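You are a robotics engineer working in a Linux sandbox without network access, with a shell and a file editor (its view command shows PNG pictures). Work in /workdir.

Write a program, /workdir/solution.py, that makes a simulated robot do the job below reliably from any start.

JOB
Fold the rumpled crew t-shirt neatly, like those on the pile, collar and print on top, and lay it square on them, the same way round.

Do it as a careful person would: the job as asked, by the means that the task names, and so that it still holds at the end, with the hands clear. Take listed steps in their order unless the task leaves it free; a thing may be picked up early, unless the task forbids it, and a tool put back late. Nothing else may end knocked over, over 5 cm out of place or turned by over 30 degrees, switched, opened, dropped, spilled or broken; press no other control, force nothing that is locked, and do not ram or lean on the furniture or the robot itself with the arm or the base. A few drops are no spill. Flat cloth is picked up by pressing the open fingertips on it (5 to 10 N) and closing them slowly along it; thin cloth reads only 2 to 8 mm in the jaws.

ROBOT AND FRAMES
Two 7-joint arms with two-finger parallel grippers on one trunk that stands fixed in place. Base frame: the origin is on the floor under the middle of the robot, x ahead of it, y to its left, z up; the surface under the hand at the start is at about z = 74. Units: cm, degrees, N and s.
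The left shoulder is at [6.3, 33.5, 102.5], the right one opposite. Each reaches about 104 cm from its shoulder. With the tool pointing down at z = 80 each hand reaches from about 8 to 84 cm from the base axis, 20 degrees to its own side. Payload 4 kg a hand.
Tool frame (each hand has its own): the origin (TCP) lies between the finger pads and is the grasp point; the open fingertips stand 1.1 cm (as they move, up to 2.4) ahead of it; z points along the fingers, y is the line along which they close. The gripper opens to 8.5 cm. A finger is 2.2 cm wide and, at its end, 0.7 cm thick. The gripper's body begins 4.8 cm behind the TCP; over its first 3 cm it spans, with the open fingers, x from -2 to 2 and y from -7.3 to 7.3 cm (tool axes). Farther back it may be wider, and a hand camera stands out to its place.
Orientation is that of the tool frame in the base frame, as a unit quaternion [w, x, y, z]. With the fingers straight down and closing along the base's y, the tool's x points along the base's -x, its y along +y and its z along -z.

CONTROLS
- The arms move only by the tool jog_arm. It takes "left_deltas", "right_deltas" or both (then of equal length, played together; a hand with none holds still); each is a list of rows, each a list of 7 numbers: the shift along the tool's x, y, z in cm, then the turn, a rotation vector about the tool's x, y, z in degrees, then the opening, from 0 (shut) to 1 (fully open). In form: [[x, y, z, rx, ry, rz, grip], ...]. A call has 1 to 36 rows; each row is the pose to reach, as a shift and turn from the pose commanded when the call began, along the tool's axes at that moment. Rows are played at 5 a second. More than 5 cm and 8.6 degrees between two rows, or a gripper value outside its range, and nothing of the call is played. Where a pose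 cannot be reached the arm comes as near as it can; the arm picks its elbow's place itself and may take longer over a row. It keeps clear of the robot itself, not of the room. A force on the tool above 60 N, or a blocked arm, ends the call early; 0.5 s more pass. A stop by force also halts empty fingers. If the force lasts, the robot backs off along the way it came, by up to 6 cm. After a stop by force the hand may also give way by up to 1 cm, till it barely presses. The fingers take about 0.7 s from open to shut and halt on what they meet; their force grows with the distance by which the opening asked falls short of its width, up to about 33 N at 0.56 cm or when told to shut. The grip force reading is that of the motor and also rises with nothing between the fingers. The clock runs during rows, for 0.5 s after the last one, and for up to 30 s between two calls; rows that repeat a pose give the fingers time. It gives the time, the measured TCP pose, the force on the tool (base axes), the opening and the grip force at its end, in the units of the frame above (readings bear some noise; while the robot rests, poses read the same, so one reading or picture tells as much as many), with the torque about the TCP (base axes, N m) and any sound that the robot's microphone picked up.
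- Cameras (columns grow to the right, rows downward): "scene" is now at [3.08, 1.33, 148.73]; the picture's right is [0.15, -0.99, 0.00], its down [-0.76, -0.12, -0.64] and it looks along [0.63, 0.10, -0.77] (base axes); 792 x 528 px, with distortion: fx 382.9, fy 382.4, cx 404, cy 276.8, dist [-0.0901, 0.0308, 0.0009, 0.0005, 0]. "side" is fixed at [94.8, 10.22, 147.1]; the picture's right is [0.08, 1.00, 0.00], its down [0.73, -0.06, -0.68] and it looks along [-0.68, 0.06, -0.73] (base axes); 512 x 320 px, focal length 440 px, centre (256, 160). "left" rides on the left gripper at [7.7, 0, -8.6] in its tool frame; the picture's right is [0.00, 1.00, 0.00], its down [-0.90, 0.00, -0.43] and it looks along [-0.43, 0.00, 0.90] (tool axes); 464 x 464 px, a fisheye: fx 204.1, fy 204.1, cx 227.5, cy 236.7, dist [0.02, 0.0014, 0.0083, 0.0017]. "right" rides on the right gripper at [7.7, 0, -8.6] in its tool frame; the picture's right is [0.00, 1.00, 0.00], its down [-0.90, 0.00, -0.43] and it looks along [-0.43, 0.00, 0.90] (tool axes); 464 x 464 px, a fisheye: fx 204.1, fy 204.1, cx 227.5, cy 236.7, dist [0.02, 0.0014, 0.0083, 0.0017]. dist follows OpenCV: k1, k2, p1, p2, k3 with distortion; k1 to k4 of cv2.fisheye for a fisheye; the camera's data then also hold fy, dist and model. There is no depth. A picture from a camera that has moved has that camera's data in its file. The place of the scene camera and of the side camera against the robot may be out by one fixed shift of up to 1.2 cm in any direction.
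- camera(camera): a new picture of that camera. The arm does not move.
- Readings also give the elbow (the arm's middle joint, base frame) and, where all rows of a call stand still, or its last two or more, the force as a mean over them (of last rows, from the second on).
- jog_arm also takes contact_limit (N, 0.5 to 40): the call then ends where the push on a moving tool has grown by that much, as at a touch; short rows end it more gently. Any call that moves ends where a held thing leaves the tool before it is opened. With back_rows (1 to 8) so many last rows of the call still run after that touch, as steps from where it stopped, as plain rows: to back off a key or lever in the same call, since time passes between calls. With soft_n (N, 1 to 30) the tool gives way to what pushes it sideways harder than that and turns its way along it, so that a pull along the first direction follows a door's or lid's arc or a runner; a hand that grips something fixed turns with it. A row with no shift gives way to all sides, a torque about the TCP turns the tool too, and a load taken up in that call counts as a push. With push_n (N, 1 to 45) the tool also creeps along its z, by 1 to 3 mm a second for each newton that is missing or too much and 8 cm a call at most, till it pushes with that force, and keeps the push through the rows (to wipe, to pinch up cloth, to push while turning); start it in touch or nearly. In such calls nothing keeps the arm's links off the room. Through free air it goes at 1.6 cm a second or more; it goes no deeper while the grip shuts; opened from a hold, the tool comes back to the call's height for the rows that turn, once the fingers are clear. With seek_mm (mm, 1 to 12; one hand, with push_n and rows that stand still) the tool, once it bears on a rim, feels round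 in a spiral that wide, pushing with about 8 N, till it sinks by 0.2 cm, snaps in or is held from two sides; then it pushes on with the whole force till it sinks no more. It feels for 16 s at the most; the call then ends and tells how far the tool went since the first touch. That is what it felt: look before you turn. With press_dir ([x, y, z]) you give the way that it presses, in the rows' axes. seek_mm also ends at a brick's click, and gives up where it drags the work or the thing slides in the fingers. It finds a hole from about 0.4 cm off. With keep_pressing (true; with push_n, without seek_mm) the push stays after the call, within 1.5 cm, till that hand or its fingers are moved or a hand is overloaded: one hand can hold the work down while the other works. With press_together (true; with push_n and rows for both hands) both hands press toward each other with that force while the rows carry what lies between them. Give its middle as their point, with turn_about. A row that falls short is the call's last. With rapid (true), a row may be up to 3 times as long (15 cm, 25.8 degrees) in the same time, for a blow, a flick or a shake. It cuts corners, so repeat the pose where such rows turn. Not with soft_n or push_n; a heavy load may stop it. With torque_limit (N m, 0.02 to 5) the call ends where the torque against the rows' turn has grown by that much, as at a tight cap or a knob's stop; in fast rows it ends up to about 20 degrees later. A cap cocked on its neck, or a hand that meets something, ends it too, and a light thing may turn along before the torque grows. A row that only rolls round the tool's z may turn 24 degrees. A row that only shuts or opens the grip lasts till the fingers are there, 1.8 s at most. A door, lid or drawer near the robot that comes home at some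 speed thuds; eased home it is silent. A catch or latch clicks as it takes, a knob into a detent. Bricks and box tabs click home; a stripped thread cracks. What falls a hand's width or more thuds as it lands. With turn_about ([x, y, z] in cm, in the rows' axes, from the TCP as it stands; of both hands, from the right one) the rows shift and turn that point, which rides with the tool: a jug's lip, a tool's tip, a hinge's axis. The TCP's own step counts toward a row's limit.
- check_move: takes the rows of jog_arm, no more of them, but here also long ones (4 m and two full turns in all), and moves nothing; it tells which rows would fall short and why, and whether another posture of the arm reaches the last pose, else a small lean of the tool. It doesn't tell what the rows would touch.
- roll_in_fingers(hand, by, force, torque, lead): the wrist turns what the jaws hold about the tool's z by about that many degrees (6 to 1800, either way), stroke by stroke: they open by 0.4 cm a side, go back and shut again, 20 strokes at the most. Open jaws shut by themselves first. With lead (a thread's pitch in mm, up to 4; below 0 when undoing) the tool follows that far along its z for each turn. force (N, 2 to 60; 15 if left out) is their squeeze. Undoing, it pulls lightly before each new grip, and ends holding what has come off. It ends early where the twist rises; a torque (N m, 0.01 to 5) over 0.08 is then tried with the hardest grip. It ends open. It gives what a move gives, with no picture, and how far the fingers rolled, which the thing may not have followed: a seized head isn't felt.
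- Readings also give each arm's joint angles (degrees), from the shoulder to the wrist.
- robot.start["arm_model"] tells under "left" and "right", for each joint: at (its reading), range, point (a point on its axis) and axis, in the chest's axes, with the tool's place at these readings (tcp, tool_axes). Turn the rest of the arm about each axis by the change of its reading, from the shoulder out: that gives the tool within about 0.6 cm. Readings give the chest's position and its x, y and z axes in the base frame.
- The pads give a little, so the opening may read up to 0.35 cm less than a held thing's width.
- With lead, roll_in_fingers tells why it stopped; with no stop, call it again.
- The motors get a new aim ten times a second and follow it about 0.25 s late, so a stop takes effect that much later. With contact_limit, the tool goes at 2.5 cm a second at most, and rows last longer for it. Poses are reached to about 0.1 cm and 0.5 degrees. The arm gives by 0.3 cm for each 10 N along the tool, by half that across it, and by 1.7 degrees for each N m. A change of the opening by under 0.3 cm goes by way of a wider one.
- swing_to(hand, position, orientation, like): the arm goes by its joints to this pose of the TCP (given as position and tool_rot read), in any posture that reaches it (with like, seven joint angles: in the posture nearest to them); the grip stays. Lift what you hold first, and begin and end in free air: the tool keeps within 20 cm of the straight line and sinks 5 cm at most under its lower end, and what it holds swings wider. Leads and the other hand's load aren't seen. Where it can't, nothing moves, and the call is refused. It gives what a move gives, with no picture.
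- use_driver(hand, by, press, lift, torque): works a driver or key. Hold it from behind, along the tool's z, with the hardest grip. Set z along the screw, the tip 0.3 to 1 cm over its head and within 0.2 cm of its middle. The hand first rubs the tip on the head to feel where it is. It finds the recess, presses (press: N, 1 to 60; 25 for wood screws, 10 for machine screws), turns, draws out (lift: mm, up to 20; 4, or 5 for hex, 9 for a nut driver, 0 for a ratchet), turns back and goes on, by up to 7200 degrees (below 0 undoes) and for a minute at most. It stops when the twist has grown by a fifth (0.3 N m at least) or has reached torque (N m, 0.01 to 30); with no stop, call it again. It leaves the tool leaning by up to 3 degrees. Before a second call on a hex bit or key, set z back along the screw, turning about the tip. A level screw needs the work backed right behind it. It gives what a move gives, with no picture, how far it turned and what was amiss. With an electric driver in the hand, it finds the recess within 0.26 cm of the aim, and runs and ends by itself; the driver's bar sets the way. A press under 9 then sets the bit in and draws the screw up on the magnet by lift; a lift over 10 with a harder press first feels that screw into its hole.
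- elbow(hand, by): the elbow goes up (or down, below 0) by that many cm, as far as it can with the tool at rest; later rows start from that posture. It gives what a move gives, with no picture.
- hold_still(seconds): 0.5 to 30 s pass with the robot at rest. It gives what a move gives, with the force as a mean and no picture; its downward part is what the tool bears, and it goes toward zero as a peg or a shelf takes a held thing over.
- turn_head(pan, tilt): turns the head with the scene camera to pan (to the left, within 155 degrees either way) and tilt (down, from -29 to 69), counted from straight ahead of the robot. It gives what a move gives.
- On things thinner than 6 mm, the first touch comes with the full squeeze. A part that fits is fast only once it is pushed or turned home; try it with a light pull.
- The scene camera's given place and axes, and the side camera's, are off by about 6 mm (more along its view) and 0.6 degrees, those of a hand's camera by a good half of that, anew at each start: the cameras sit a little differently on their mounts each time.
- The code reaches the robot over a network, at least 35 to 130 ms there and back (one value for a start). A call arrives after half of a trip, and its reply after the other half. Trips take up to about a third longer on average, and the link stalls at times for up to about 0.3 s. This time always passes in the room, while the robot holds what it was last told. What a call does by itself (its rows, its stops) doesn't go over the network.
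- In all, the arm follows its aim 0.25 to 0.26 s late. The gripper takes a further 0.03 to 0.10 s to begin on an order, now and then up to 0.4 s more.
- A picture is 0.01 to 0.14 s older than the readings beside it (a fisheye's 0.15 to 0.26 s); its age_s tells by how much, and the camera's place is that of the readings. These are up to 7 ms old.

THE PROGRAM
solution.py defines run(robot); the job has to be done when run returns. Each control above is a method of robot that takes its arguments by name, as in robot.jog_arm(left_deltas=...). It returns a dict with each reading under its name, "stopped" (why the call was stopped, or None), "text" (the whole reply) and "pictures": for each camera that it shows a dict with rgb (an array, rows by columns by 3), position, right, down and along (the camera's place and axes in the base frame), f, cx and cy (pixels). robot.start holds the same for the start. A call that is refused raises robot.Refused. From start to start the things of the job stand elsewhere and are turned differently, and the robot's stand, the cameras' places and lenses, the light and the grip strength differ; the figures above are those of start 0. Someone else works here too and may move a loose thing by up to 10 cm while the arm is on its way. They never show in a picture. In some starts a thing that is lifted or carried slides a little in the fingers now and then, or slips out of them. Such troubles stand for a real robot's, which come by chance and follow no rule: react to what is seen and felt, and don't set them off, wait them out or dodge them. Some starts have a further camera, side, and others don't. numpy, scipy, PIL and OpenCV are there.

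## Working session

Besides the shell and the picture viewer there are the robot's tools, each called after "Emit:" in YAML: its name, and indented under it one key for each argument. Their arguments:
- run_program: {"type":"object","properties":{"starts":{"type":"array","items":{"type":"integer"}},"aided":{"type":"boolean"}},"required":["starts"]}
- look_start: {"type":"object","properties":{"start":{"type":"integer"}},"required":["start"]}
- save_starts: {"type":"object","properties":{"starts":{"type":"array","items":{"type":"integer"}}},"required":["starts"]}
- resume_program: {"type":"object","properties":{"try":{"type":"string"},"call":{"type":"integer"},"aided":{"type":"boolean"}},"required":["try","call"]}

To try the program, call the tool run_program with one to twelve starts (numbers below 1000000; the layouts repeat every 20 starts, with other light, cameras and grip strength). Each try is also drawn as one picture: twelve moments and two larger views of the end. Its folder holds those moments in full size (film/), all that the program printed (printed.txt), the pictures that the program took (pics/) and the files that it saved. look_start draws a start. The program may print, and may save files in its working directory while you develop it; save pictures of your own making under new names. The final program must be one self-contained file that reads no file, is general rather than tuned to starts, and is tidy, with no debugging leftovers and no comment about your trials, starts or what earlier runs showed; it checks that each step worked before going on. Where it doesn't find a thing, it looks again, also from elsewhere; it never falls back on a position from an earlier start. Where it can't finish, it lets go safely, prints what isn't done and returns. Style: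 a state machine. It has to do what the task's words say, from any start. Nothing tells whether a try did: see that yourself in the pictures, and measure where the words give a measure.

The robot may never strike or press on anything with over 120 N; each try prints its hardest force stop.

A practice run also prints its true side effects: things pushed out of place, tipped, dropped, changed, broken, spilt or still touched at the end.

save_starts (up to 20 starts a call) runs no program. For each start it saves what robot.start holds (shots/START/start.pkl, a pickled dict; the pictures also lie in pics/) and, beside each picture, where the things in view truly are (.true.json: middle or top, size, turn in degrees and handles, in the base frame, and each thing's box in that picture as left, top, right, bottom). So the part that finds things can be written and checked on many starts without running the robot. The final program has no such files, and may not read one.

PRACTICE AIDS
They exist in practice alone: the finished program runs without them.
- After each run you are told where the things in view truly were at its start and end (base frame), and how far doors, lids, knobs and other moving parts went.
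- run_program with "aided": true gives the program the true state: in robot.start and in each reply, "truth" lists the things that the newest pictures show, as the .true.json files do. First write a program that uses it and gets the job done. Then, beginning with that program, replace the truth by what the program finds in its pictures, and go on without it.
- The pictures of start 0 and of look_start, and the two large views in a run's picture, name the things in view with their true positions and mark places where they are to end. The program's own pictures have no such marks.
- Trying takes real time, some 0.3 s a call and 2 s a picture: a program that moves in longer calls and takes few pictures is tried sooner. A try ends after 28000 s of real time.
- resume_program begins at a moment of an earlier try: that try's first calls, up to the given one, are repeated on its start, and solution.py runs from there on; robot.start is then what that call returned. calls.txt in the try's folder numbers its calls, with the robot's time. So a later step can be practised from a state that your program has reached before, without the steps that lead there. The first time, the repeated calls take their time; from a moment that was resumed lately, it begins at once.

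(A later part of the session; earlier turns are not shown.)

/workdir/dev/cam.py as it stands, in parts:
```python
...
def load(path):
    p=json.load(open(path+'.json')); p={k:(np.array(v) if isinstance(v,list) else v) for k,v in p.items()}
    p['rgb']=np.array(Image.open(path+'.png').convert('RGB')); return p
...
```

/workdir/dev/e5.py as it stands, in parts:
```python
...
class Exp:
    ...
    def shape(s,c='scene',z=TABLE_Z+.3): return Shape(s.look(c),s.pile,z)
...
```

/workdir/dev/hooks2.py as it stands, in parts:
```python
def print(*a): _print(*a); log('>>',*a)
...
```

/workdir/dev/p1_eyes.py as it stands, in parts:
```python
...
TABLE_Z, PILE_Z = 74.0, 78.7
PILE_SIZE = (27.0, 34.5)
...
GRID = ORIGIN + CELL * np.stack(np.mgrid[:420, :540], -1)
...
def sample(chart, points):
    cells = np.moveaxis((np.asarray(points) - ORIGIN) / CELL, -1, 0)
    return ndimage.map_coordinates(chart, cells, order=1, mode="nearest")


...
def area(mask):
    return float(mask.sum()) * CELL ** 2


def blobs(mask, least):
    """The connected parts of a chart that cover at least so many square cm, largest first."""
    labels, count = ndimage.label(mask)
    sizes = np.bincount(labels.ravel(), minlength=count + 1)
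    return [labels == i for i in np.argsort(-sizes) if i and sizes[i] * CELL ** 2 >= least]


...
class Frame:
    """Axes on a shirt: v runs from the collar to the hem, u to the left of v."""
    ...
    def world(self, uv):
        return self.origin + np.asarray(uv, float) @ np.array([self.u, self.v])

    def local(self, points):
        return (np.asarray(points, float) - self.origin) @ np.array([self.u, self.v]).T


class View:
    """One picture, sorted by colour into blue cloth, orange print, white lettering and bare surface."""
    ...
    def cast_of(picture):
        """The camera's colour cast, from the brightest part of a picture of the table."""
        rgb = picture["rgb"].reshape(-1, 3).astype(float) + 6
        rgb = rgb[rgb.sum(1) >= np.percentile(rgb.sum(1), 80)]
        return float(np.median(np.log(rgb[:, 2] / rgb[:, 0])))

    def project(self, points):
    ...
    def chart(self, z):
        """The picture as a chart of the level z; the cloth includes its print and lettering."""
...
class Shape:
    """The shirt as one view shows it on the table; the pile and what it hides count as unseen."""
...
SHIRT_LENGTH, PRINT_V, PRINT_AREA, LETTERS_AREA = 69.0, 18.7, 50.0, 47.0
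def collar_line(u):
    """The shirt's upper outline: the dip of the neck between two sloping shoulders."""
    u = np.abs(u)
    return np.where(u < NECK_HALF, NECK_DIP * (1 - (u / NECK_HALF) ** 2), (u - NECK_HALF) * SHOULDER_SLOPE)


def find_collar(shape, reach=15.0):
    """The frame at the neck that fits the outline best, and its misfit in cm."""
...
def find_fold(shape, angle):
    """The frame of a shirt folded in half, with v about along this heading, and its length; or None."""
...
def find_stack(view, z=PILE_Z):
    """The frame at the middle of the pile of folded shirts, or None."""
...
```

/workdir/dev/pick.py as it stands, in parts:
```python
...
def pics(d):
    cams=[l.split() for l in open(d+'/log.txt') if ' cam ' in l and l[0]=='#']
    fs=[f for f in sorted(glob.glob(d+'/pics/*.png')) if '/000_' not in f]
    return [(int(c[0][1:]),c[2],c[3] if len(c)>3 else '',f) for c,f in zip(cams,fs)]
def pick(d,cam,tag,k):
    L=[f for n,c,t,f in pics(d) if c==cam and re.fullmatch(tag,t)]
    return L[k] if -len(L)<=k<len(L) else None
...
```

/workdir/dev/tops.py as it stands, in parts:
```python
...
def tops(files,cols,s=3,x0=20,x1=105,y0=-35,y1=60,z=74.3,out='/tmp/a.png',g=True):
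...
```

View /tmp/a.png

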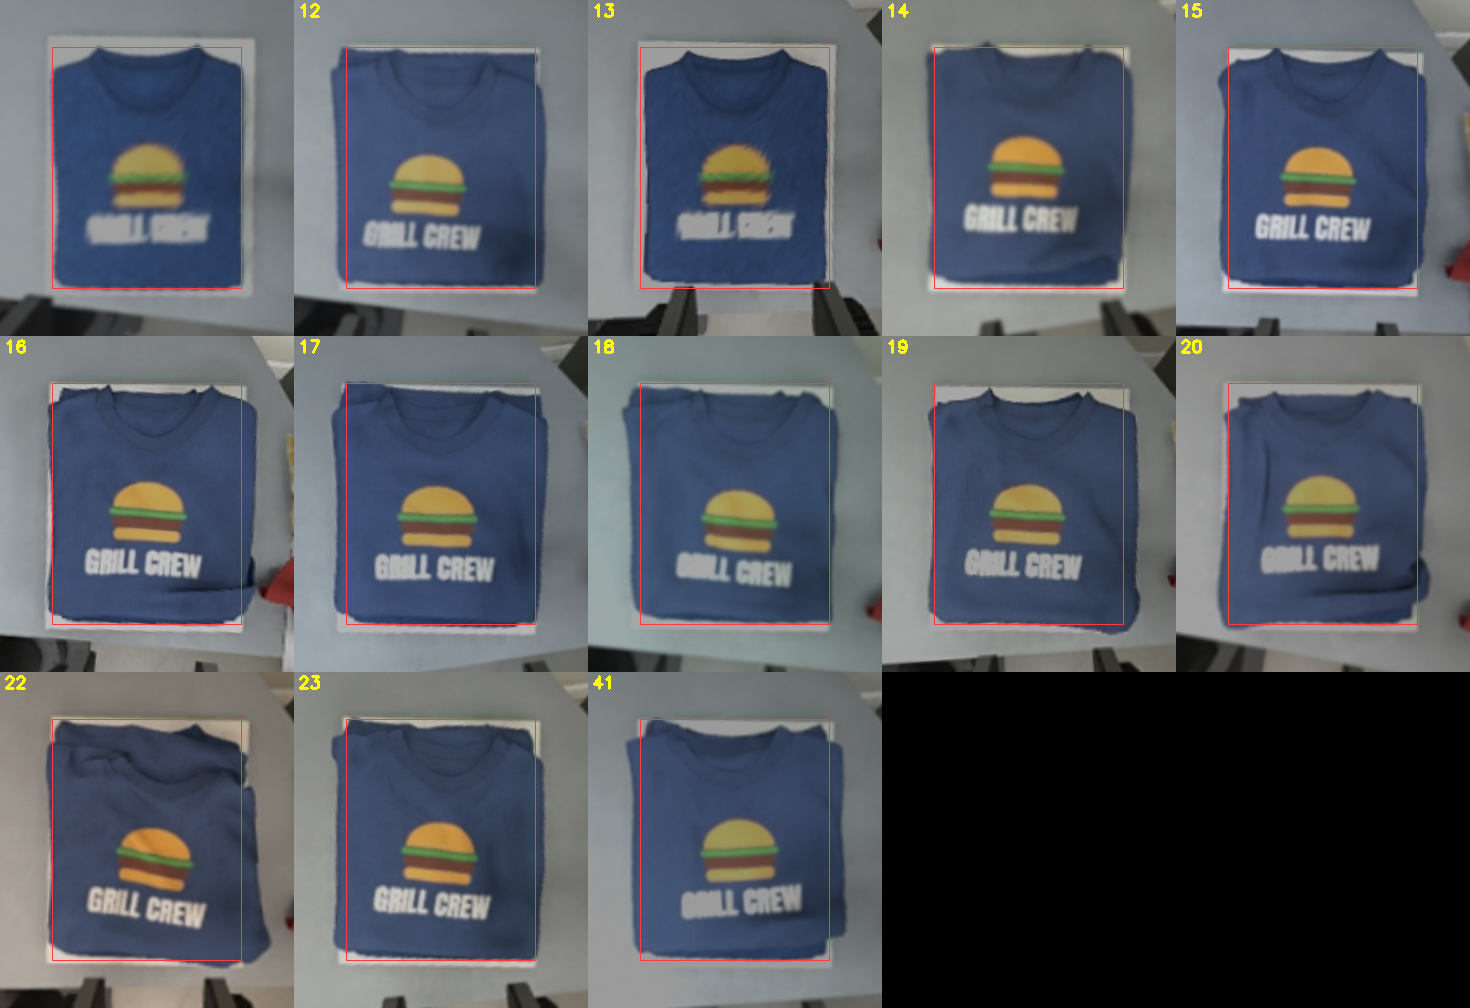

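```bash
cd /workdir/dev; cat tops.py; cat pick.py; cat cam.py | head -30; grep -E "^(>>|collar|fold|tip|drift|flaw|pile)|cam " ../runs/010_start22/log.txt | cut -c1-150 | tail -130 | grep -v "^pile"; ls ../runs/010_start13/pics | head -20
```

```text
"""tops.py cols scale x0 x1 y0 y1 pic... -> /tmp/a.png rectified"""
import sys,numpy as np,cv2
from cam import *
def tops(files,cols,s=3,x0=20,x1=105,y0=-35,y1=60,z=74.3,out='/tmp/a.png',g=True):
    ims=[]
    for f in files:
        f=f[:-4] if f.endswith('.png') else f
        im=top(load(f),z,x0,x1,y0,y1,s); im=np.clip(im*(150/np.percentile(im,85)),0,255).astype('u1')
        if g: im=grid(im,x0,x1,y0,y1,s,20)
        p=f.split('/'); cv2.putText(im,p[-3]+'/'+p[-1],(2,im.shape[0]-4),0,.4,(255,0,0),1); ims.append(im)
    while len(ims)%cols: ims.append(ims[0]*0)
    Image.fromarray(np.vstack([np.hstack(ims[i:i+cols]) for i in range(0,len(ims),cols)])).save(out)
if __name__=='__main__':
    a=sys.argv; tops(a[7:],int(a[1]),float(a[2]),*map(float,a[3:7]))
"""pick.py run 'cam tagregex' index -> picture files in log order"""
import sys,glob,re
def pics(d):
    cams=[l.split() for l in open(d+'/log.txt') if ' cam ' in l and l[0]=='#']
    fs=[f for f in sorted(glob.glob(d+'/pics/*.png')) if '/000_' not in f]
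    return [(int(c[0][1:]),c[2],c[3] if len(c)>3 else '',f) for c,f in zip(cams,fs)]
def pick(d,cam,tag,k):
    L=[f for n,c,t,f in pics(d) if c==cam and re.fullmatch(tag,t)]
    return L[k] if -len(L)<=k<len(L) else None
if __name__=='__main__':
    run,cam,tag,k=sys.argv[1:5]
    ds=sorted(glob.glob(f'/workdir/runs/{run}_start*'),key=lambda d:int(d.split('start')[-1]))
    if len(sys.argv)>5: ds=[f'/workdir/runs/{run}_start{n}' for n in sys.argv[5:]]
    print(*[f for d in ds if (f:=pick(d,cam,tag,int(k)))])
import numpy as np, cv2, json, pickle
from PIL import Image
def load(path):
    p=json.load(open(path+'.json')); p={k:(np.array(v) if isinstance(v,list) else v) for k,v in p.items()}
    p['rgb']=np.array(Image.open(path+'.png').convert('RGB')); return p
def project(p,P):
    P=np.asarray(P,float); d=P-p['position']
    x=d@p['right']; y=d@p['down']; z=d@p['along']
    f=p['f']; fy=p.get('fy',f); m=p.get('model')
    if m=='fisheye':
        r=np.hypot(x,y)+1e-9; th=np.arctan2(r,z); k=p['dist']; t2=th*th
        td=th*(1+t2*(k[0]+t2*(k[1]+t2*(k[2]+t2*k[3]))))
        u=x/r*td; v=y/r*td; ok=td*f<226
    else:
        ok=z>1; z=np.maximum(z,1); u=x/z; v=y/z
        if m=='radial':
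            k=p['dist']; r2=u*u+v*v; g=1+r2*(k[0]+r2*(k[1]+r2*k[4])); ok&=r2<3
            u,v=u*g+2*k[2]*u*v+k[3]*(r2+2*u*u), v*g+k[2]*(r2+2*v*v)+2*k[3]*u*v
    return np.stack([u*f+p['cx'],v*fy+p['cy']],-1),ok
def top(p,z=74.,x0=20,x1=125,y0=-85,y1=70,s=6):
    X=x1-(np.arange(int((x1-x0)*s))+.5)/s; Y=y1-(np.arange(int((y1-y0)*s))+.5)/s
    P=np.stack(np.broadcast_arrays(X[:,None],Y[None,:],z),-1)
    uv,ok=project(p,P); uv[~ok]=-10
    return cv2.remap(p['rgb'],uv[...,0].astype('f4'),uv[...,1].astype('f4'),cv2.INTER_CUBIC)
def grid(im,x0=20,x1=125,y0=-85,y1=70,s=6,step=10):
    im=im.copy()
    for x in range(-200,200,step):
        r=int((x1-x)*s)
        if 0<=r<im.shape[0]:
            im[r,::4]=(255,255,0); cv2.putText(im,str(x),(2,r-2),0,.4,(255,255,0),1)
>> get ready
>> survey
#5 cam right locate_pile<survey
#6 cam scene survey
>> spread
#7 cam scene choose_corner<spread
#8 cam left choose_corner<spread
#9 cam right choose_corner<spread
#11 cam left pinch_tip<spread
tip [66.0, 23.5] [66.1, 23.95] 60.98
#17 cam scene spread
#19 cam right pinch_tip<spread
tip [59.75, 5.75] [61.53, 5.47] -87.94
>> survey
#30 cam right locate_pile<survey
#31 cam scene survey
collar [56.56, 30.83] -40.27 0.1 area 2387.56 print 53.56 [-1.02, 19.61]
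>> fold in half
#33 cam left aim<fold_in_half
drift [1.78, -0.6]
#34 cam right aim<fold_in_half
drift [1.65, -0.57]
>> survey
#45 cam right locate_pile<survey
#46 cam scene survey
fold [41.19, 4.92] 38.67 35.27 area 1693.0 print 53.44
>> fold sides onto pile
#48 cam left aim<fold_sides_onto_pile
drift [0.78, 0.34]
#49 cam right aim<fold_sides_onto_pile
drift [1.27, -0.21]
#57 cam scene fold_sides_onto_pile
>> inspect
#67 cam right inspect
flaw None
>>   flaw: forced
#69 cam scene _snap<<lambda>
>> take off pile
>>   trouble: stopped in row 3 (right hand): the held thing left the tool; the commanded pose is now the measured one
>> recover
>> survey
#81 cam scene survey
>> inspect
#84 cam right inspect
flaw the print is partly covered
>>   flaw: the print is partly covered
#86 cam scene _snap<<lambda>
>> take off pile
>> survey
#99 cam right locate_pile<survey
#100 cam scene survey
>> spread
#102 cam left pinch_tip<spread
tip [48.75, -0.75] [49.45, -0.36] -91.74
#109 cam scene spread
#111 cam right pinch_tip<spread
tip [50.25, 7.5] [51.55, 6.85] -95.7
>> survey
#123 cam right locate_pile<survey
#124 cam scene survey
>> spread
#126 cam left pinch_tip<spread
tip [50.5, 24.0] [52.49, 24.28] 177.63
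#132 cam scene spread
#134 cam right pinch_tip<spread
tip [57.5, 6.75] [58.78, 6.75] -90.31
>> survey
#145 cam right locate_pile<survey
#146 cam scene survey
collar [70.63, 33.47] -52.09 0.58 area 1661.38 print 14.75 [-18.67, 27.36]
>> spread
#148 cam left pinch_tip<spread
tip [61.25, -10.25] [62.91, -9.36] -175.35
#153 cam scene spread
#155 cam right pinch_tip<spread
tip [64.25, 8.75] [66.32, 8.6] -84.03
>> survey
#168 cam right locate_pile<survey
#169 cam scene survey
fold [58.43, 21.04] -2.86 32.24 area 1943.25 print 55.81
collar [60.39, 26.99] -26.64 0.54 area 1943.25 print 55.81 [1.34, 18.03]
>> spread
#171 cam left pinch_tip<spread
tip [91.25, 45.5] [90.89, 43.94] 54.1
#177 cam scene spread
#179 cam right pinch_tip<spread
tip [62.25, 8.0] [63.36, 7.79] -81.2
>> survey
#191 cam right locate_pile<survey
#192 cam scene survey
fold [56.78, 21.48] -1.55 34.05 area 2049.69 print 54.38
collar [59.29, 30.15] -32.61 0.4 area 2049.69 print 54.38 [0.99, 18.57]
>> fold in half
#194 cam left aim<fold_in_half
drift [1.1, -1.02]
#195 cam right aim<fold_in_half
drift [1.71, -0.44]
>> survey
#206 cam right locate_pile<survey
#207 cam scene survey
fold [41.21, 6.1] 39.63 34.51 area 1650.31 print 51.75
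>> fold sides onto pile
#209 cam left aim<fold_sides_onto_pile
drift [0.99, -0.08]
#210 cam right aim<fold_sides_onto_pile
drift [1.22, -0.15]
#218 cam scene fold_sides_onto_pile
>> inspect
#228 cam right inspect
flaw None
>> done: the shirt is folded and lies square on the pile
#230 cam scene _snap<<lambda>
000_left.json
000_left.png
000_right.json
000_right.png
000_scene.json
000_scene.png
000_side.json
000_side.png
007_right.json
007_right.png
008_scene.json
008_scene.png
009_scene.json
009_scene.png
010_left.json
010_left.png
011_right.json
011_right.png
014_left.json
014_left.png
```

```bash
cd /workdir/dev; python3 - <<'EOF'
from pick import *
from tops import tops
F=[]
for n in (20,22,23,41):
    d=f'/workdir/runs/010_start{n}'
    L=[f for k,c,t,f in pics(d) if c=='scene' and t=='survey']
    print(n,len(L)); F+=L[-7:] if len(L)>=7 else L+[L[-1]]*(7-len(L))
tops(F,7,2.4,25,108,-35,60)
EOF
cp /tmp/a.png /tmp/b.png; python3 tops.py 4 3.2 25 100 -60 55 $(python3 pick.py 010 scene spread 0 13) $(python3 pick.py 010 scene spread 1 13) $(python3 pick.py 010 scene spread 0 12) $(python3 pick.py 010 scene spread 0 14)
```

```text
20 9
22 10
23 9
41 7
```

View /tmp/b.png

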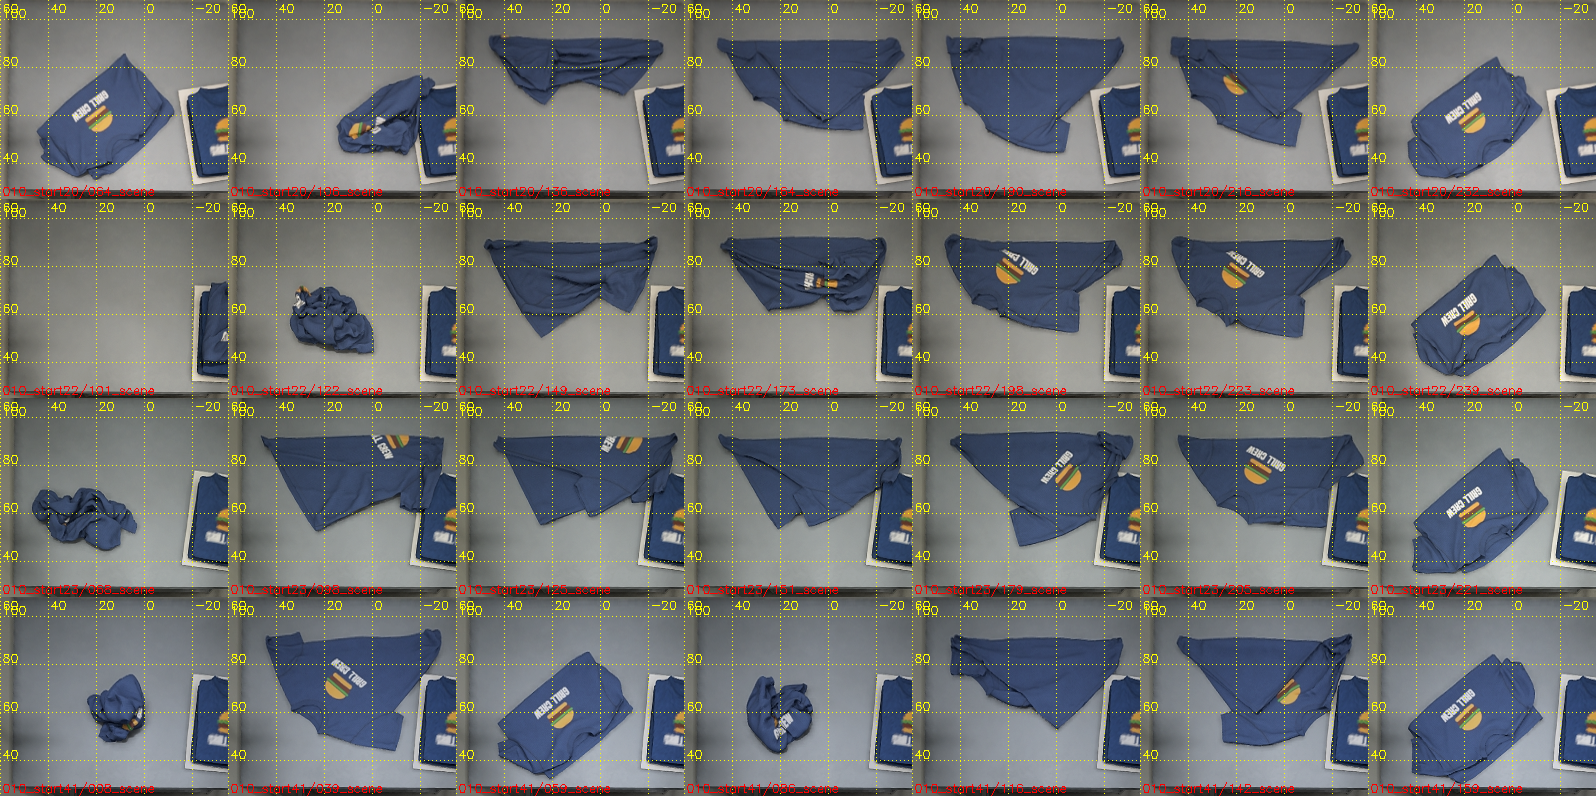

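View /tmp/a.png

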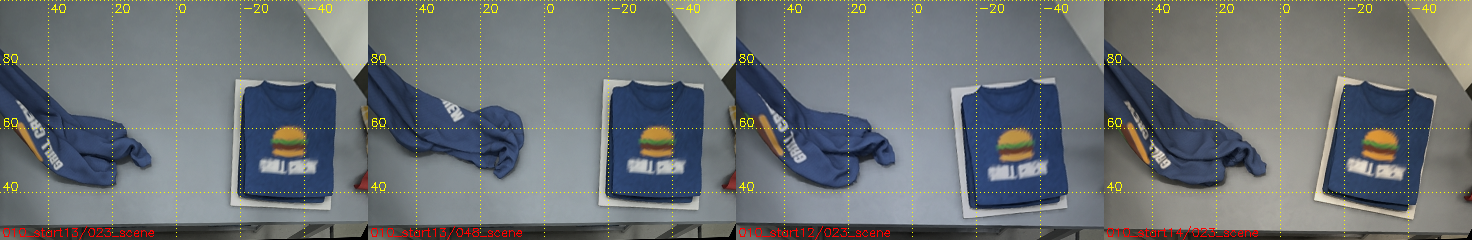

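```bash
cd /workdir/dev; cat > t14.py <<'EOF'
import glob,pickle,numpy as np
from pick import pics,pick
from cam import load
exec(open('p1_eyes.py').read())
for d in sorted(glob.glob('/workdir/runs/010_start*')+glob.glob('/workdir/runs/009_start*')):
    try: r=pick(d,'right','locate_pile.*',0); s=pick(d,'scene','survey',0)
    except Exception as e: continue
    V=lambda f,c:View(load(f[:-4]),View.cast_of(load(d+'/pics/000_'+c)))
    pile=find_stack(V(r,'right')); v=V(s,'scene'); z=74.3; cloth=v.chart(z).cloth; eye=v.cam['position']
    b=np.minimum(*[np.max(np.abs(pile.local(eye[:2]+(GRID-eye[:2])*(eye[2]-l)/(eye[2]-z)))-np.divide(PILE_SIZE,2),-1) for l in (z,PILE_Z)])
    m=[p for p in blobs(cloth,300) if b[p].min()<-5][0]
    sp=find_stack(v)
    print(d[-11:],np.round(b[m].max(),1),sp and np.round(sp.origin-pile.origin,1),sp and round(sp.angle-pile.angle,1))
EOF
python3 t14.py; for n in 12 14 15 16 17 18 19 20 22 23 41; do echo -n "$n "; grep "own" ../runs/010_start$n/log.txt | tail -1 | sed 's/.*neck/neck/'; done; grep -h "^fold" ../runs/010_start1*/log.txt
python3 - <<'EOF'
from pick import *
from tops import tops
d='/workdir/runs/010_start22'
F=[pick(d,'left','aim<fold_in_half',1),pick(d,'right','aim<fold_in_half',1),pick(d,'scene','survey',-1),pick(d,'right','aim<fold_sides.*',1),pick(d,'scene','survey',2),pick(d,'right','aim<fold_sides.*',0)]
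tops(F,3,7,25,95,-15,55,g=False)
EOF
```

```text
/009_start0 1.3 [-2.2  1.3] -0.5
/009_start1 1.6 [-2.9  2.1] 179.5
009_start10 2.5 [-2.9 -0.9] 179.6
009_start11 1.3 [-1.7  1.6] -180.5
/009_start2 0.8 [-1.4  1. ] 179.8
/009_start3 1.1 [-2.3  0.7] 180.1
/009_start4 0.6 [-1.6  0.6] 179.1
/009_start5 1.4 [-1.1  1.8] -181.1
/009_start6 1.5 [-2.3 -0.1] -180.2
/009_start7 2.2 [-1.7  2.4] 180.0
/009_start8 2.2 [-3.4  0.8] -180.0
/009_start9 1.0 [-1.5  0.4] 178.4
010_start12 2.5 [-1. -1.] -181.6
010_start13 2.8 [-1.1  3.4] 180.1
010_start14 3.1 [-4.4  1.2] 178.8
010_start15 1.7 [-2.6 -0. ] -180.5
010_start16 2.3 [-2.9  0.2] -181.1
010_start17 2.0 [-0.7 -0.7] 178.5
010_start18 1.9 [-1.8  2.4] -180.3
010_start19 0.6 [-1.7  0.6] 180.1
010_start20 1.9 [-3.1  1.4] -180.2
010_start22 3.4 [-4.5  0.8] 179.7
010_start23 1.2 [-2.4 -0.3] 179.6
010_start41 1.3 [-2.7  0.2] 179.6
12 neck [66.8, -26.5, 80.0] open 0.3 top 83.0
14 neck [71.5, -34.1, 79.4] open 0.28 top 85.3
15 neck [71.7, -38.4, 79.3] open 0.28 top 84.2
16 neck [68.1, -39.7, 79.4] open 0.29 top 83.8
17 neck [69.5, -38.1, 79.6] open 0.29 top 83.8
18 neck [69.4, -36.4, 79.4] open 0.29 top 84.6
19 neck [68.4, -39.3, 79.2] open 0.29 top 83.4
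20 neck [67.8, -32.2, 79.1] open 0.28 top 85.4
22 neck [61.6, -39.7, 79.7] open 0.29 top 83.8
23 neck [69.9, -35.5, 79.4] open 0.29 top 84.6
41 neck [69.8, -33.8, 80.0] open 0.28 top 84.4
fold [45.88, 4.59] 41.0 34.42 area 1762.88 print 51.06
fold [42.72, 4.82] 41.05 34.48 area 1709.88 print 53.81
fold [52.92, 14.44] 2.42 36.37 area 2190.94 print 52.94
fold [43.38, 4.35] 40.93 34.15 area 1651.94 print 51.62
fold [43.82, 3.74] 38.41 34.65 area 1743.31 print 51.56
fold [45.6, 3.36] 41.52 33.7 area 1746.88 print 53.62
fold [53.55, 17.49] -1.1 38.85 area 2303.5 print 52.62
fold [44.32, 4.82] 42.88 33.54 area 1642.69 print 51.0
fold [43.06, 4.37] 39.75 35.14 area 1649.88 print 51.38
```

View /tmp/a.png

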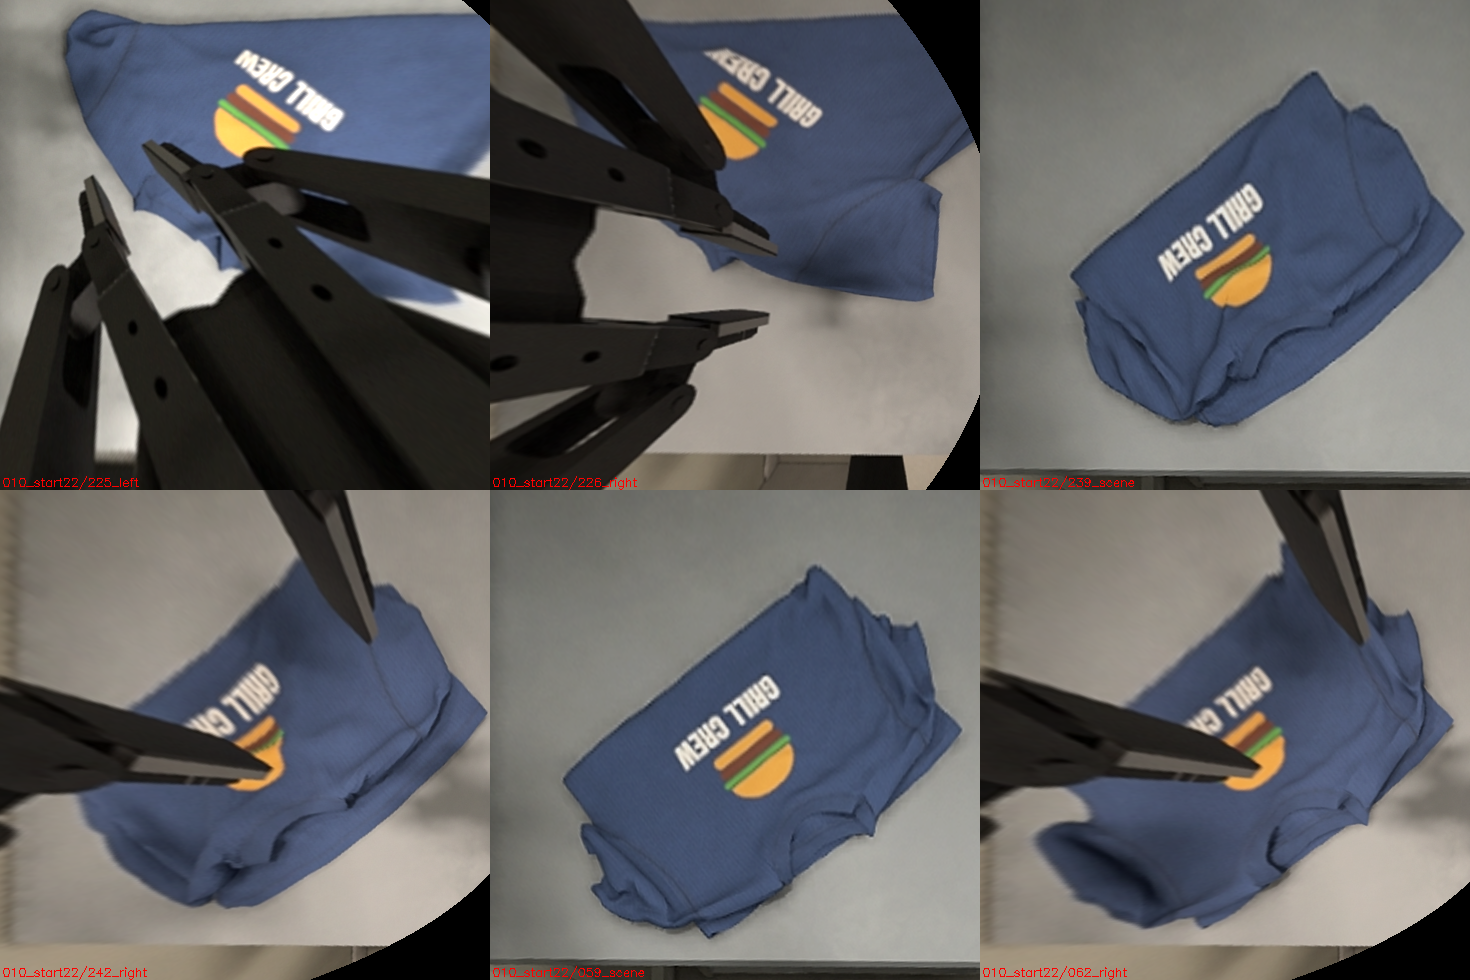

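```bash
cd /workdir/dev; cat > t15.py <<'EOF'
import glob,pickle,numpy as np,re
from pick import pics,pick
from cam import load
exec(open('p1_eyes.py').read())
for d in sorted(glob.glob('/workdir/runs/010_start*')+glob.glob('/workdir/runs/009_start*')):
    P=pics(d); V=lambda f,c:View(load(f[:-4]),View.cast_of(load(d+'/pics/000_'+c)))
    r=pick(d,'right','locate_pile.*',0); pile=find_stack(V(r,'right'))
    out=[]
    for c,f in (('right',r),('scene',pick(d,'scene','survey',0))):
        ch=V(f,c).chart(PILE_Z); near=np.all(np.abs(pile.local(GRID))<17,-1)
        out.append((round(area(ch.letters&near)),pile.local(GRID[ch.letters&near].mean(0)).round(1).tolist(),pile.local(GRID[ch.orange&near].mean(0)).round(1).tolist()))
    print(d[-11:],out)
    for i,(n,c,t,f) in enumerate(P):
        if c=='scene' and t=='survey' and i+1<len(P) and 'fold_in_half' in P[i+1][2]:
            sh=Shape(V(f,'scene'),pile); fr,mis=find_collar(sh)
            u=np.array([-22,-18,-14,-10,-7,0,7,10,14,18,22.]); dep=sample(sh.depth,fr.world(np.c_[u,collar_line(u)]))
            print('    ',n,round(fr.angle),round(mis,2),round(area(sh.mask)),'print',fr.local(GRID[sh.print].mean(0)).round(1),dep.round(1), round(find_collar(sh,22)[1],2))
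EOF
python3 t15.py
```

```text
/009_start0 [(63, [-0.2, 8.6], [-0.1, 0.9]), (65, [-1.1, 9.8], [-1.0, 2.0])]
     30 -30 0.16 2025 print [-0.6 19.5] [ 1.5  0.5 -0.2 -0.2  0.3  0.1  0.1 -0.3 -0.1 -0.2 -0.4] 0.24
/009_start1 [(64, [-0.3, 8.6], [-0.0, 0.9]), (65, [-1.6, 10.3], [-1.4, 2.7])]
     30 -45 0.16 2230 print [ 0.1 18.6] [ 0.8  0.6  0.2 -0.   0.1 -0.  -0.2  0.   0.2  0.4  0.4] 0.24
009_start10 [(65, [-0.1, 8.8], [0.0, 1.0]), (70, [1.6, 10.4], [1.7, 2.5])]
009_start11 [(64, [-0.1, 8.6], [-0.0, 0.9]), (65, [-1.1, 9.3], [-1.0, 1.4])]
     34 -45 0.12 2441 print [-0.6 19.5] [ 0.   0.1 -0.1 -0.3  0.2  0.   0.1 -0.2 -0.2 -0.3 -0.8] 0.14
/009_start2 [(64, [-0.2, 8.7], [-0.1, 1.0]), (68, [-0.4, 9.0], [-0.3, 1.1])]
     32 -42 0.44 2240 print [-0.7 21. ] [ 0.1 -0.2 -0.4 -0.7 -0.5  0.5 -0.5 -0.9 -0.6 -0.6 -0.8] 0.44
/009_start3 [(66, [-0.1, 8.7], [0.0, 1.0]), (67, [-0.2, 9.8], [0.0, 2.0])]
     33 -46 0.12 2407 print [-0.6 18.9] [ 0.4  0.4  0.1 -0.   0.   0.  -0.  -0.1  0.1  0.3  0. ] 0.15
/009_start4 [(63, [-0.2, 8.5], [0.0, 0.9]), (68, [-0.1, 9.2], [0.0, 1.4])]
     30 -44 0.11 2333 print [-0.4 19.5] [ 1.   0.6  0.1 -0.1  0.1 -0.  -0.  -0.1  0.1  0.1 -0.2] 0.19
/009_start5 [(66, [-0.2, 8.6], [-0.1, 1.0]), (66, [-1.5, 8.7], [-1.4, 1.0])]
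     31 -32 0.13 1914 print [-0.4 19.4] [ 0.6  0.1 -0.3 -0.1  0.1  0.1 -0.  -0.2 -0.  -0.1 -0.3] 0.15
/009_start6 [(65, [-0.1, 8.8], [0.1, 1.0]), (66, [0.5, 10.1], [0.7, 2.2])]
     30 -38 0.21 2235 print [-0.7 20.1] [ 1.2  0.6 -0.1 -0.5 -0.   0.1 -0.1 -0.6 -0.4 -0.3 -0.5] 0.26
/009_start7 [(65, [-0.2, 8.6], [0.0, 1.0]), (68, [-1.8, 9.4], [-1.8, 1.6])]
     32 -43 0.17 2374 print [-0.1 19.4] [ 0.7  0.6  0.3  0.   0.1 -0.1 -0.1  0.   0.3  0.2 -0. ] 0.22
/009_start8 [(62, [-0.4, 8.6], [-0.1, 0.8]), (65, [-0.5, 10.8], [-0.3, 3.0])]
     30 -33 0.12 1958 print [ 0.1 19.4] [ 0.1  0.  -0.  -0.2  0.1  0.   0.  -0.2 -0.  -0.2 -0.2] 0.12
/009_start9 [(64, [-0.3, 8.7], [-0.1, 1.0]), (68, [-0.1, 9.2], [0.2, 1.2])]
     31 -42 0.13 2489 print [-0.5 20. ] [ 1.   0.5  0.1 -0.2  0.1 -0.   0.2 -0.1  0.1  0.2  0.1] 0.21
010_start12 [(64, [-0.1, 8.6], [0.1, 1.0]), (68, [1.2, 9.0], [1.6, 1.1])]
     35 -45 0.12 2557 print [-0.6 19.8] [ 0.4  0.3  0.1 -0.2 -0.   0.  -0.1 -0.1  0.1  0.2 -0.1] 0.15
010_start13 [(64, [-0.2, 8.7], [-0.1, 0.9]), (64, [-2.8, 8.5], [-2.8, 0.9])]
010_start14 [(68, [-0.2, 8.6], [-0.0, 1.1]), (67, [-0.4, 11.8], [-0.1, 4.2])]
     35 -45 0.1 2320 print [-0.4 19.1] [ 0.3  0.3 -0.  -0.2  0.2 -0.  -0.  -0.1  0.1 -0.  -0.3] 0.12
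010_start15 [(62, [-0.4, 8.6], [-0.1, 0.9]), (66, [0.3, 10.2], [0.5, 2.4])]
     31 -38 0.17 2191 print [-0.5 19.8] [ 0.9  0.5 -0.  -0.4 -0.2  0.2 -0.  -0.5 -0.3 -0.1 -0.2] 0.21
010_start16 [(64, [-0.1, 8.7], [-0.1, 1.1]), (68, [0.1, 10.7], [0.4, 2.8])]
     34 -46 0.32 2428 print [-1.1 20.2] [ 0.2 -0.  -0.3 -0.6 -0.4  0.3 -0.3 -0.7 -0.6 -0.6 -0.8] 0.33
010_start17 [(64, [-0.3, 8.7], [-0.0, 0.9]), (69, [0.9, 8.1], [1.2, 0.2])]
     32 -40 0.14 2412 print [-0.6 19.8] [ 0.6  0.4  0.  -0.4  0.   0.1 -0.1 -0.4 -0.1 -0.2 -0.3] 0.15
010_start18 [(63, [-0.3, 8.5], [-0.1, 0.8]), (64, [-2.1, 9.0], [-1.9, 1.2])]
     35 -42 0.51 2304 print [-0.7 20.6] [-0.2 -0.2 -0.5 -0.6 -0.7  0.5 -0.6 -0.9 -0.6 -0.5 -0.8] 0.5
010_start19 [(62, [-0.2, 8.5], [-0.0, 0.8]), (67, [-0.1, 9.2], [0.0, 1.4])]
     33 -42 0.15 2093 print [-0.3 18.9] [ 0.5  0.5  0.2 -0.   0.1 -0.1 -0.  -0.   0.1 -0.  -0.4] 0.17
010_start20 [(64, [-0.2, 8.6], [-0.1, 1.0]), (65, [-1.4, 10.4], [-1.2, 2.7])]
     35 -46 0.12 2395 print [-0.7 19.3] [ 0.8  0.6  0.3 -0.1 -0.  -0.  -0.  -0.   0.1  0.1 -0.1] 0.19
     186 -45 0.2 2110 print [-0.8 15.5] [ 0.7  0.6  0.4  0.1 -0.1  0.1 -0.2  0.1  0.4  0.4  0.6] 0.27
010_start22 [(64, [-0.1, 8.6], [-0.0, 1.0]), (65, [-0.2, 11.9], [-0.1, 4.1])]
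     31 -40 0.1 2388 print [-1.  19.6] [ 0.7  0.5  0.  -0.3  0.1  0.  -0.  -0.3 -0.1  0.  -0.1] 0.15
     192 -33 0.4 2050 print [ 1.  18.6] [ 1.1  0.7 -0.5 -0.9  0.1  0.4 -0.1 -0.7 -0.6 -0.4 -0.9] 0.4
010_start23 [(65, [-0.3, 8.6], [-0.1, 0.9]), (65, [0.9, 9.7], [1.1, 2.0])]
     35 -45 0.14 2389 print [-0.4 18.8] [ 0.4  0.5  0.2 -0.1  0.1 -0.   0.1 -0.   0.2  0.3  0.3] 0.2
     175 -29 0.19 2009 print [-0. 20.] [ 0.1 -0.5 -0.5 -0.3  0.   0.1 -0.2 -0.4 -0.3 -0.1 -0.1] 0.23
010_start41 [(64, [-0.2, 8.6], [0.0, 0.9]), (65, [0.3, 10.1], [0.5, 2.3])]
     31 -40 0.15 2364 print [-0.8 19.6] [ 0.7  0.3 -0.  -0.4  0.   0.1 -0.1 -0.4 -0.2 -0.1 -0.3] 0.17
     116 42 0.25 2170 print [ 0.5 16.3] [-0.1  3.6  6.8  2.7 -0.4  0.1 -0.3 -0.2  0.1  0.1 -0.1] 0.27
```

```bash
cd /workdir/dev; awk '/^#19[2-9]|^#20[0-7]|^#3[1-9] |^#4[0-6] /{p=1} /^#208|^#47 /{p=0} p' ../runs/010_start22/log.txt | sed 's/real=[0-9]* //; s/q\[[^]]*\]//g' | cut -c1-220; ls ../runs/010_start22/ ../runs/010_start22/film
```

```text
#31 cam scene survey
collar [56.56, 30.83] -40.27 0.1 area 2387.56 print 53.56 [-1.02, 19.61]
>> fold in half
#32 jog_a t=63.2 hover<aim<fold_in_half | l [75.4, 41.1, 91.3] F[0.0, -0.4, 0.3] gap 3.57  | r [48.6, 9.1, 91.4] F[-0.1, 0.7, 0.1] gap 3.51  ey=36  
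#33 cam left aim<fold_in_half
drift [1.78, -0.6]
#34 cam right aim<fold_in_half
drift [1.65, -0.57]
#35 jog_a t=65.1 pinch<fold_in_half | l [78.2, 41.1, 77.4] F[0.6, -0.3, 0.3] gap 3.57  | r [49.7, 8.6, 77.1] F[0.3, -0.3, -1.5] gap 3.51  ey=36  
#36 jog_a t=66.2 press<pinch<fold_in_half | l [78.4, 41.1, 76.6] F[-0.7, -0.3, 1.5] gap 3.57  | r [49.8, 8.7, 76.5] F[0.0, -0.8, 4.2] gap 3.51  ey=36  
      own [[94.4, -28.6, 74.2], [63.5, 0.6, 74.2], [91.0, 46.1, 75.0], [46.2, -4.8, 74.6]] neck [59.3, 29.4, 74.2] open 0.68 top 77.8
#37 jog_a t=67.4 press<pinch<fold_in_half | l [78.5, 41.0, 76.6] F[-0.7, -1.3, 6.5] gap 3.57  | r [49.8, 8.7, 76.5] F[-0.4, 0.8, 5.7] gap 3.51  ey=36  
#38 jog_a t=73.2 press<pinch<fold_in_half | l [78.6, 40.9, 76.7] F[1.3, -1.5, 6.1] gap 0.72  | r [50.0, 8.7, 76.6] F[1.9, -0.8, 7.4] gap 0.26  ey=36  
      own [[94.4, -28.6, 74.2], [63.0, 1.1, 74.2], [91.2, 46.2, 75.0], [45.3, -4.0, 74.6]] neck [59.2, 29.7, 74.2] open 0.68 top 77.8
#39 jog_a t=75.8 carry<_carry<lift<fold_in_half | l [78.0, 41.0, 99.4] F[-0.1, -0.5, 0.2] gap 0.32  | r [50.1, 9.1, 99.8] F[0.0, 0.5, -0.6] gap 0.23  ey=36  
      own [[88.2, -21.5, 74.3], [56.7, 6.5, 74.5], [83.9, 45.7, 87.1], [44.4, 6.8, 87.6]] neck [61.3, 28.1, 90.8] open 0.44 top 98.8
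#40 jog_a t=79.6 carry<_carry<fold_in_half | l [54.7, 35.3, 139.3] F[-0.3, -0.5, -0.7] gap 0.32  | r [54.3, -8.6, 138.6] F[-0.6, 0.2, -0.1] gap 0.23  ey=33  
      own [[60.7, -9.2, 76.7], [57.9, 35.8, 78.0], [56.2, 41.9, 126.6], [54.4, -14.4, 126.4]] neck [51.1, 14.0, 131.1] open 0.13 top 138.7
#41 jog_a t=82.7 carry<_carry<fold_in_half | l [28.6, 21.7, 139.1] F[0.3, -0.2, -1.2] gap 0.32  | r [56.0, -12.1, 139.1] F[-0.5, 0.2, -0.5] gap 0.23  ey=36  
      own [[60.7, -14.0, 77.7], [34.5, 22.7, 77.5], [25.0, 24.1, 124.6], [59.2, -17.8, 128.2]] neck [40.5, 3.0, 131.2] open 0.12 top 139.1
#42 jog_a t=89.9 lay<fold_in_half | l [35.0, 26.4, 77.6] F[-0.2, 0.7, 0.2] gap 0.32  | r [62.5, -7.2, 78.0] F[0.2, 0.3, 0.8] gap 0.23  ey=27  
      own [[61.7, -11.5, 74.2], [32.4, 23.6, 74.2], [37.9, 37.6, 75.0], [75.0, -6.9, 74.1]] neck [45.1, 7.7, 74.7] open 0.48 top 78.1
#43 jog_a t=91.7 release<fold_in_half | l [35.2, 26.2, 85.1] F[-1.1, 0.0, -0.1] gap 3.54  | r [62.6, -6.9, 84.8] F[0.5, -0.8, -0.4] gap 3.57  ey=29  
      own [[61.7, -11.5, 74.2], [32.4, 23.5, 74.2], [37.9, 37.6, 75.0], [75.0, -6.9, 74.1]] neck [45.1, 7.7, 74.7] open 0.48 top 77.9
>> survey
#44 jog_a t=95.8 park<survey | l [48.0, 40.1, 123.8] F[-0.4, -0.2, -0.4] gap 3.54  | r [50.2, -37.0, 120.0] F[0.8, 0.3, -2.1] gap 3.57  ey=34  
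#45 cam right locate_pile<survey
pile 54.14 -36.39 0 0 179.44
#46 cam scene survey
fold [41.19, 4.92] 38.67 35.27 area 1693.0 print 53.44
>> fold sides onto pile
#192 cam scene survey
fold [56.78, 21.48] -1.55 34.05 area 2049.69 print 54.38
collar [59.29, 30.15] -32.61 0.4 area 2049.69 print 54.38 [0.99, 18.57]
>> fold in half
#193 jog_a t=375.7 hover<aim<fold_in_half | l [75.8, 41.5, 91.3] F[-0.1, -0.1, 0.0] gap 3.48  | r [53.6, 7.7, 91.1] F[-0.7, 0.2, 0.3] gap 3.48  ey=32  
#194 cam left aim<fold_in_half
drift [1.1, -1.02]
#195 cam right aim<fold_in_half
drift [1.71, -0.44]
#196 jog_a t=378.2 pinch<fold_in_half | l [79.0, 41.6, 77.5] F[-0.6, 0.0, 0.5] gap 3.48  | r [55.2, 7.3, 77.4] F[-0.9, 0.3, -0.5] gap 3.48  ey=33  
      own [[85.9, -26.1, 74.2], [61.3, 6.9, 75.0], [87.9, 44.2, 75.2], [52.0, -5.2, 74.6]] neck [61.6, 28.9, 74.7] open 0.58 top 77.8
#197 jog_a t=379.4 press<pinch<fold_in_half | l [79.2, 41.6, 76.7] F[-0.3, -0.1, 1.6] gap 3.48  | r [55.2, 7.3, 76.5] F[0.0, -0.9, 3.1] gap 3.48  ey=33  
      own [[85.9, -26.1, 74.2], [61.3, 6.9, 75.0], [87.9, 44.3, 75.1], [52.0, -5.2, 74.6]] neck [61.6, 28.9, 74.7] open 0.58 top 77.8
#198 jog_a t=380.6 press<pinch<fold_in_half | l [79.4, 41.6, 76.6] F[-0.9, 0.3, 6.1] gap 3.54  | r [55.3, 7.4, 76.5] F[-0.4, -0.8, 6.6] gap 3.48  ey=33  
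      own [[85.9, -26.1, 74.2], [61.3, 6.9, 74.9], [88.0, 44.3, 75.1], [52.0, -5.2, 74.6]] neck [61.6, 28.9, 74.8] open 0.58 top 77.8
#199 jog_a t=383.1 press<pinch<fold_in_half | l [79.4, 41.6, 76.8] F[0.7, -1.1, 7.1] gap 0.24  | r [55.5, 7.4, 76.6] F[1.5, -0.8, 6.9] gap 0.22  ey=33  
      own [[85.9, -26.1, 74.2], [60.9, 7.1, 74.2], [88.1, 44.4, 75.1], [51.4, -4.4, 74.3]] neck [61.7, 29.2, 75.0] open 0.57 top 77.8
#200 jog_a t=384.9 carry<_carry<lift<fold_in_half | l [78.6, 41.5, 99.5] F[0.2, 0.0, -1.5] gap 0.19  | r [55.5, 7.5, 99.9] F[-0.1, 0.9, -1.9] gap 0.22  ey=33  
      own [[86.3, -22.2, 74.2], [57.9, 8.4, 74.4], [74.8, 46.5, 84.0], [51.2, 8.7, 89.1]] neck [61.7, 30.6, 92.0] open 0.43 top 98.8
#201 jog_a t=388.0 carry<_carry<fold_in_half | l [54.8, 34.4, 138.8] F[0.6, -0.8, -1.4] gap 0.19  | r [54.5, -7.7, 138.7] F[0.3, 1.0, -0.8] gap 0.22  ey=31  
      own [[59.0, -10.9, 78.4], [61.0, 30.5, 77.6], [52.6, 41.5, 124.0], [51.5, -7.6, 127.8]] neck [51.2, 15.3, 128.6] open 0.13 top 138.2
#202 jog_a t=390.5 carry<_carry<fold_in_half | l [28.9, 21.6, 139.1] F[0.8, -0.1, -0.1] gap 0.19  | r [55.5, -11.8, 138.8] F[-0.8, 0.7, -0.1] gap 0.22  ey=40  
      own [[62.4, -10.2, 79.3], [30.8, 18.1, 78.6], [26.1, 25.8, 123.3], [53.3, -15.7, 129.5]] neck [38.5, 3.6, 130.2] open 0.13 top 139.2
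#203 jog_a t=398.4 lay<fold_in_half | l [36.0, 25.5, 77.8] F[-0.1, 0.7, -0.7] gap 0.19  | r [62.8, -6.3, 78.0] F[-0.7, 0.0, 0.0] gap 0.22  ey=24  
      own [[62.6, -12.0, 74.2], [35.6, 21.4, 74.1], [43.7, 32.7, 75.0], [69.3, -3.4, 74.5]] neck [49.2, 12.5, 74.9] open 0.46 top 78.7
#204 jog_a t=401.0 release<fold_in_half | l [35.8, 25.4, 84.8] F[0.7, -1.1, 0.1] gap 3.49  | r [62.8, -6.4, 84.7] F[0.1, 0.0, 1.2] gap 3.51  ey=25  
      own [[62.6, -12.1, 74.2], [35.6, 21.4, 74.2], [43.8, 32.8, 75.1], [69.4, -3.4, 74.5]] neck [49.2, 12.5, 74.9] open 0.46 top 78.7
>> survey
#205 jog_a t=405.1 park<survey | l [48.2, 40.0, 124.2] F[-0.5, 0.6, 0.2] gap 3.49  | r [50.0, -36.6, 120.3] F[0.8, -0.6, 0.0] gap 3.51  ey=33  
#206 cam right locate_pile<survey
pile 53.98 -36.48 0 0 178.97
#207 cam scene survey
fold [41.21, 6.1] 39.63 34.51 area 1650.31 print 51.75
>> fold sides onto pile
../runs/010_start22/:
calls.txt
film
film.png
log.txt
pics
printed.txt
solution.py

../runs/010_start22/film:
00_0s.png
01_36s.png
02_59s.png
03_90s.png
04_122s.png
05_160s.png
06_214s.png
07_275s.png
08_346s.png
09_371s.png
10_425s.png
11_452s.png
```

```bash
cd /workdir/dev; cat > t16.py <<'EOF'
import glob,pickle,numpy as np,re
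from PIL import Image
from pick import pics,pick
from cam import load
exec(open('p1_eyes.py').read())
def crease(view,z):
    col,row,seen=view.project(np.dstack([GRID,np.full(GRID.shape[:2],z)]))
    light=cv2.remap(view.light,col,row,cv2.INTER_LINEAR)
    return light,1-light/ndimage.grey_closing(light,size=9)
ims=[]
uv=np.stack(np.meshgrid(np.arange(-20,20,.25),np.arange(-4,22,.25)),-1)
for d in sorted(glob.glob('/workdir/runs/010_start*')+glob.glob('/workdir/runs/009_start*')):
    P=pics(d); V=lambda f,c:View(load(f[:-4]),View.cast_of(load(d+'/pics/000_'+c)))
    r=pick(d,'right','locate_pile.*',0); pile=find_stack(V(r,'right'))
    for i,(n,c,t,f) in enumerate(P):
        fr=None
        if c=='scene' and t=='survey' and i+1<len(P) and 'fold_sides' in P[i+1][2]:
            v=V(f,c); fr=find_fold(Shape(v,pile),40)[0]; z=74.3
        if c=='right' and t.startswith('inspect'):
            v=V(f,c); z=PILE_Z+2.3; ch=v.chart(z); near=np.all(np.abs(pile.local(GRID))<17,-1)
            if area(ch.orange&near)>20: fr=Frame(GRID[ch.orange&near].mean(0)-PRINT_V*pile.v,pile.angle)
        if fr:
            L,C=crease(v,z); l,cc=sample(L,fr.world(uv)),sample(C,fr.world(uv))
            res=[]
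            for s in(-1,1):
                reg=(s*uv[...,0]>8)&(s*uv[...,0]<12)&(uv[...,1]>5)&(uv[...,1]<13)
                res.append(np.round(np.where(reg,cc,0).max(0)[reg.any(0)].mean(),2))
            print(d[-11:],n,c,res)
            im=np.vstack([np.clip(l/np.median(l)*110,0,255),np.clip(cc*700,0,255)]).astype('u1'); im=np.dstack([im]*3).copy()
            cv2.putText(im,d[-11:].replace('_start',' ').strip('/')+c[0]+' %.2f %.2f'%tuple(res),(0,115),0,.36,(255,255,0)); ims.append(im)
while len(ims)%10: ims.append(ims[0]*0)
Image.fromarray(np.vstack([np.hstack(ims[i:i+10]) for i in range(0,len(ims),10)])).save('/tmp/a.png')
EOF
python3 t16.py > /tmp/o.txt; wc -l /tmp/o.txt
```

```text
47 /tmp/o.txt/workdir/dev/t16.py:9: RuntimeWarning: invalid value encountered in divide
  return light,1-light/ndimage.grey_closing(light,size=9)
```

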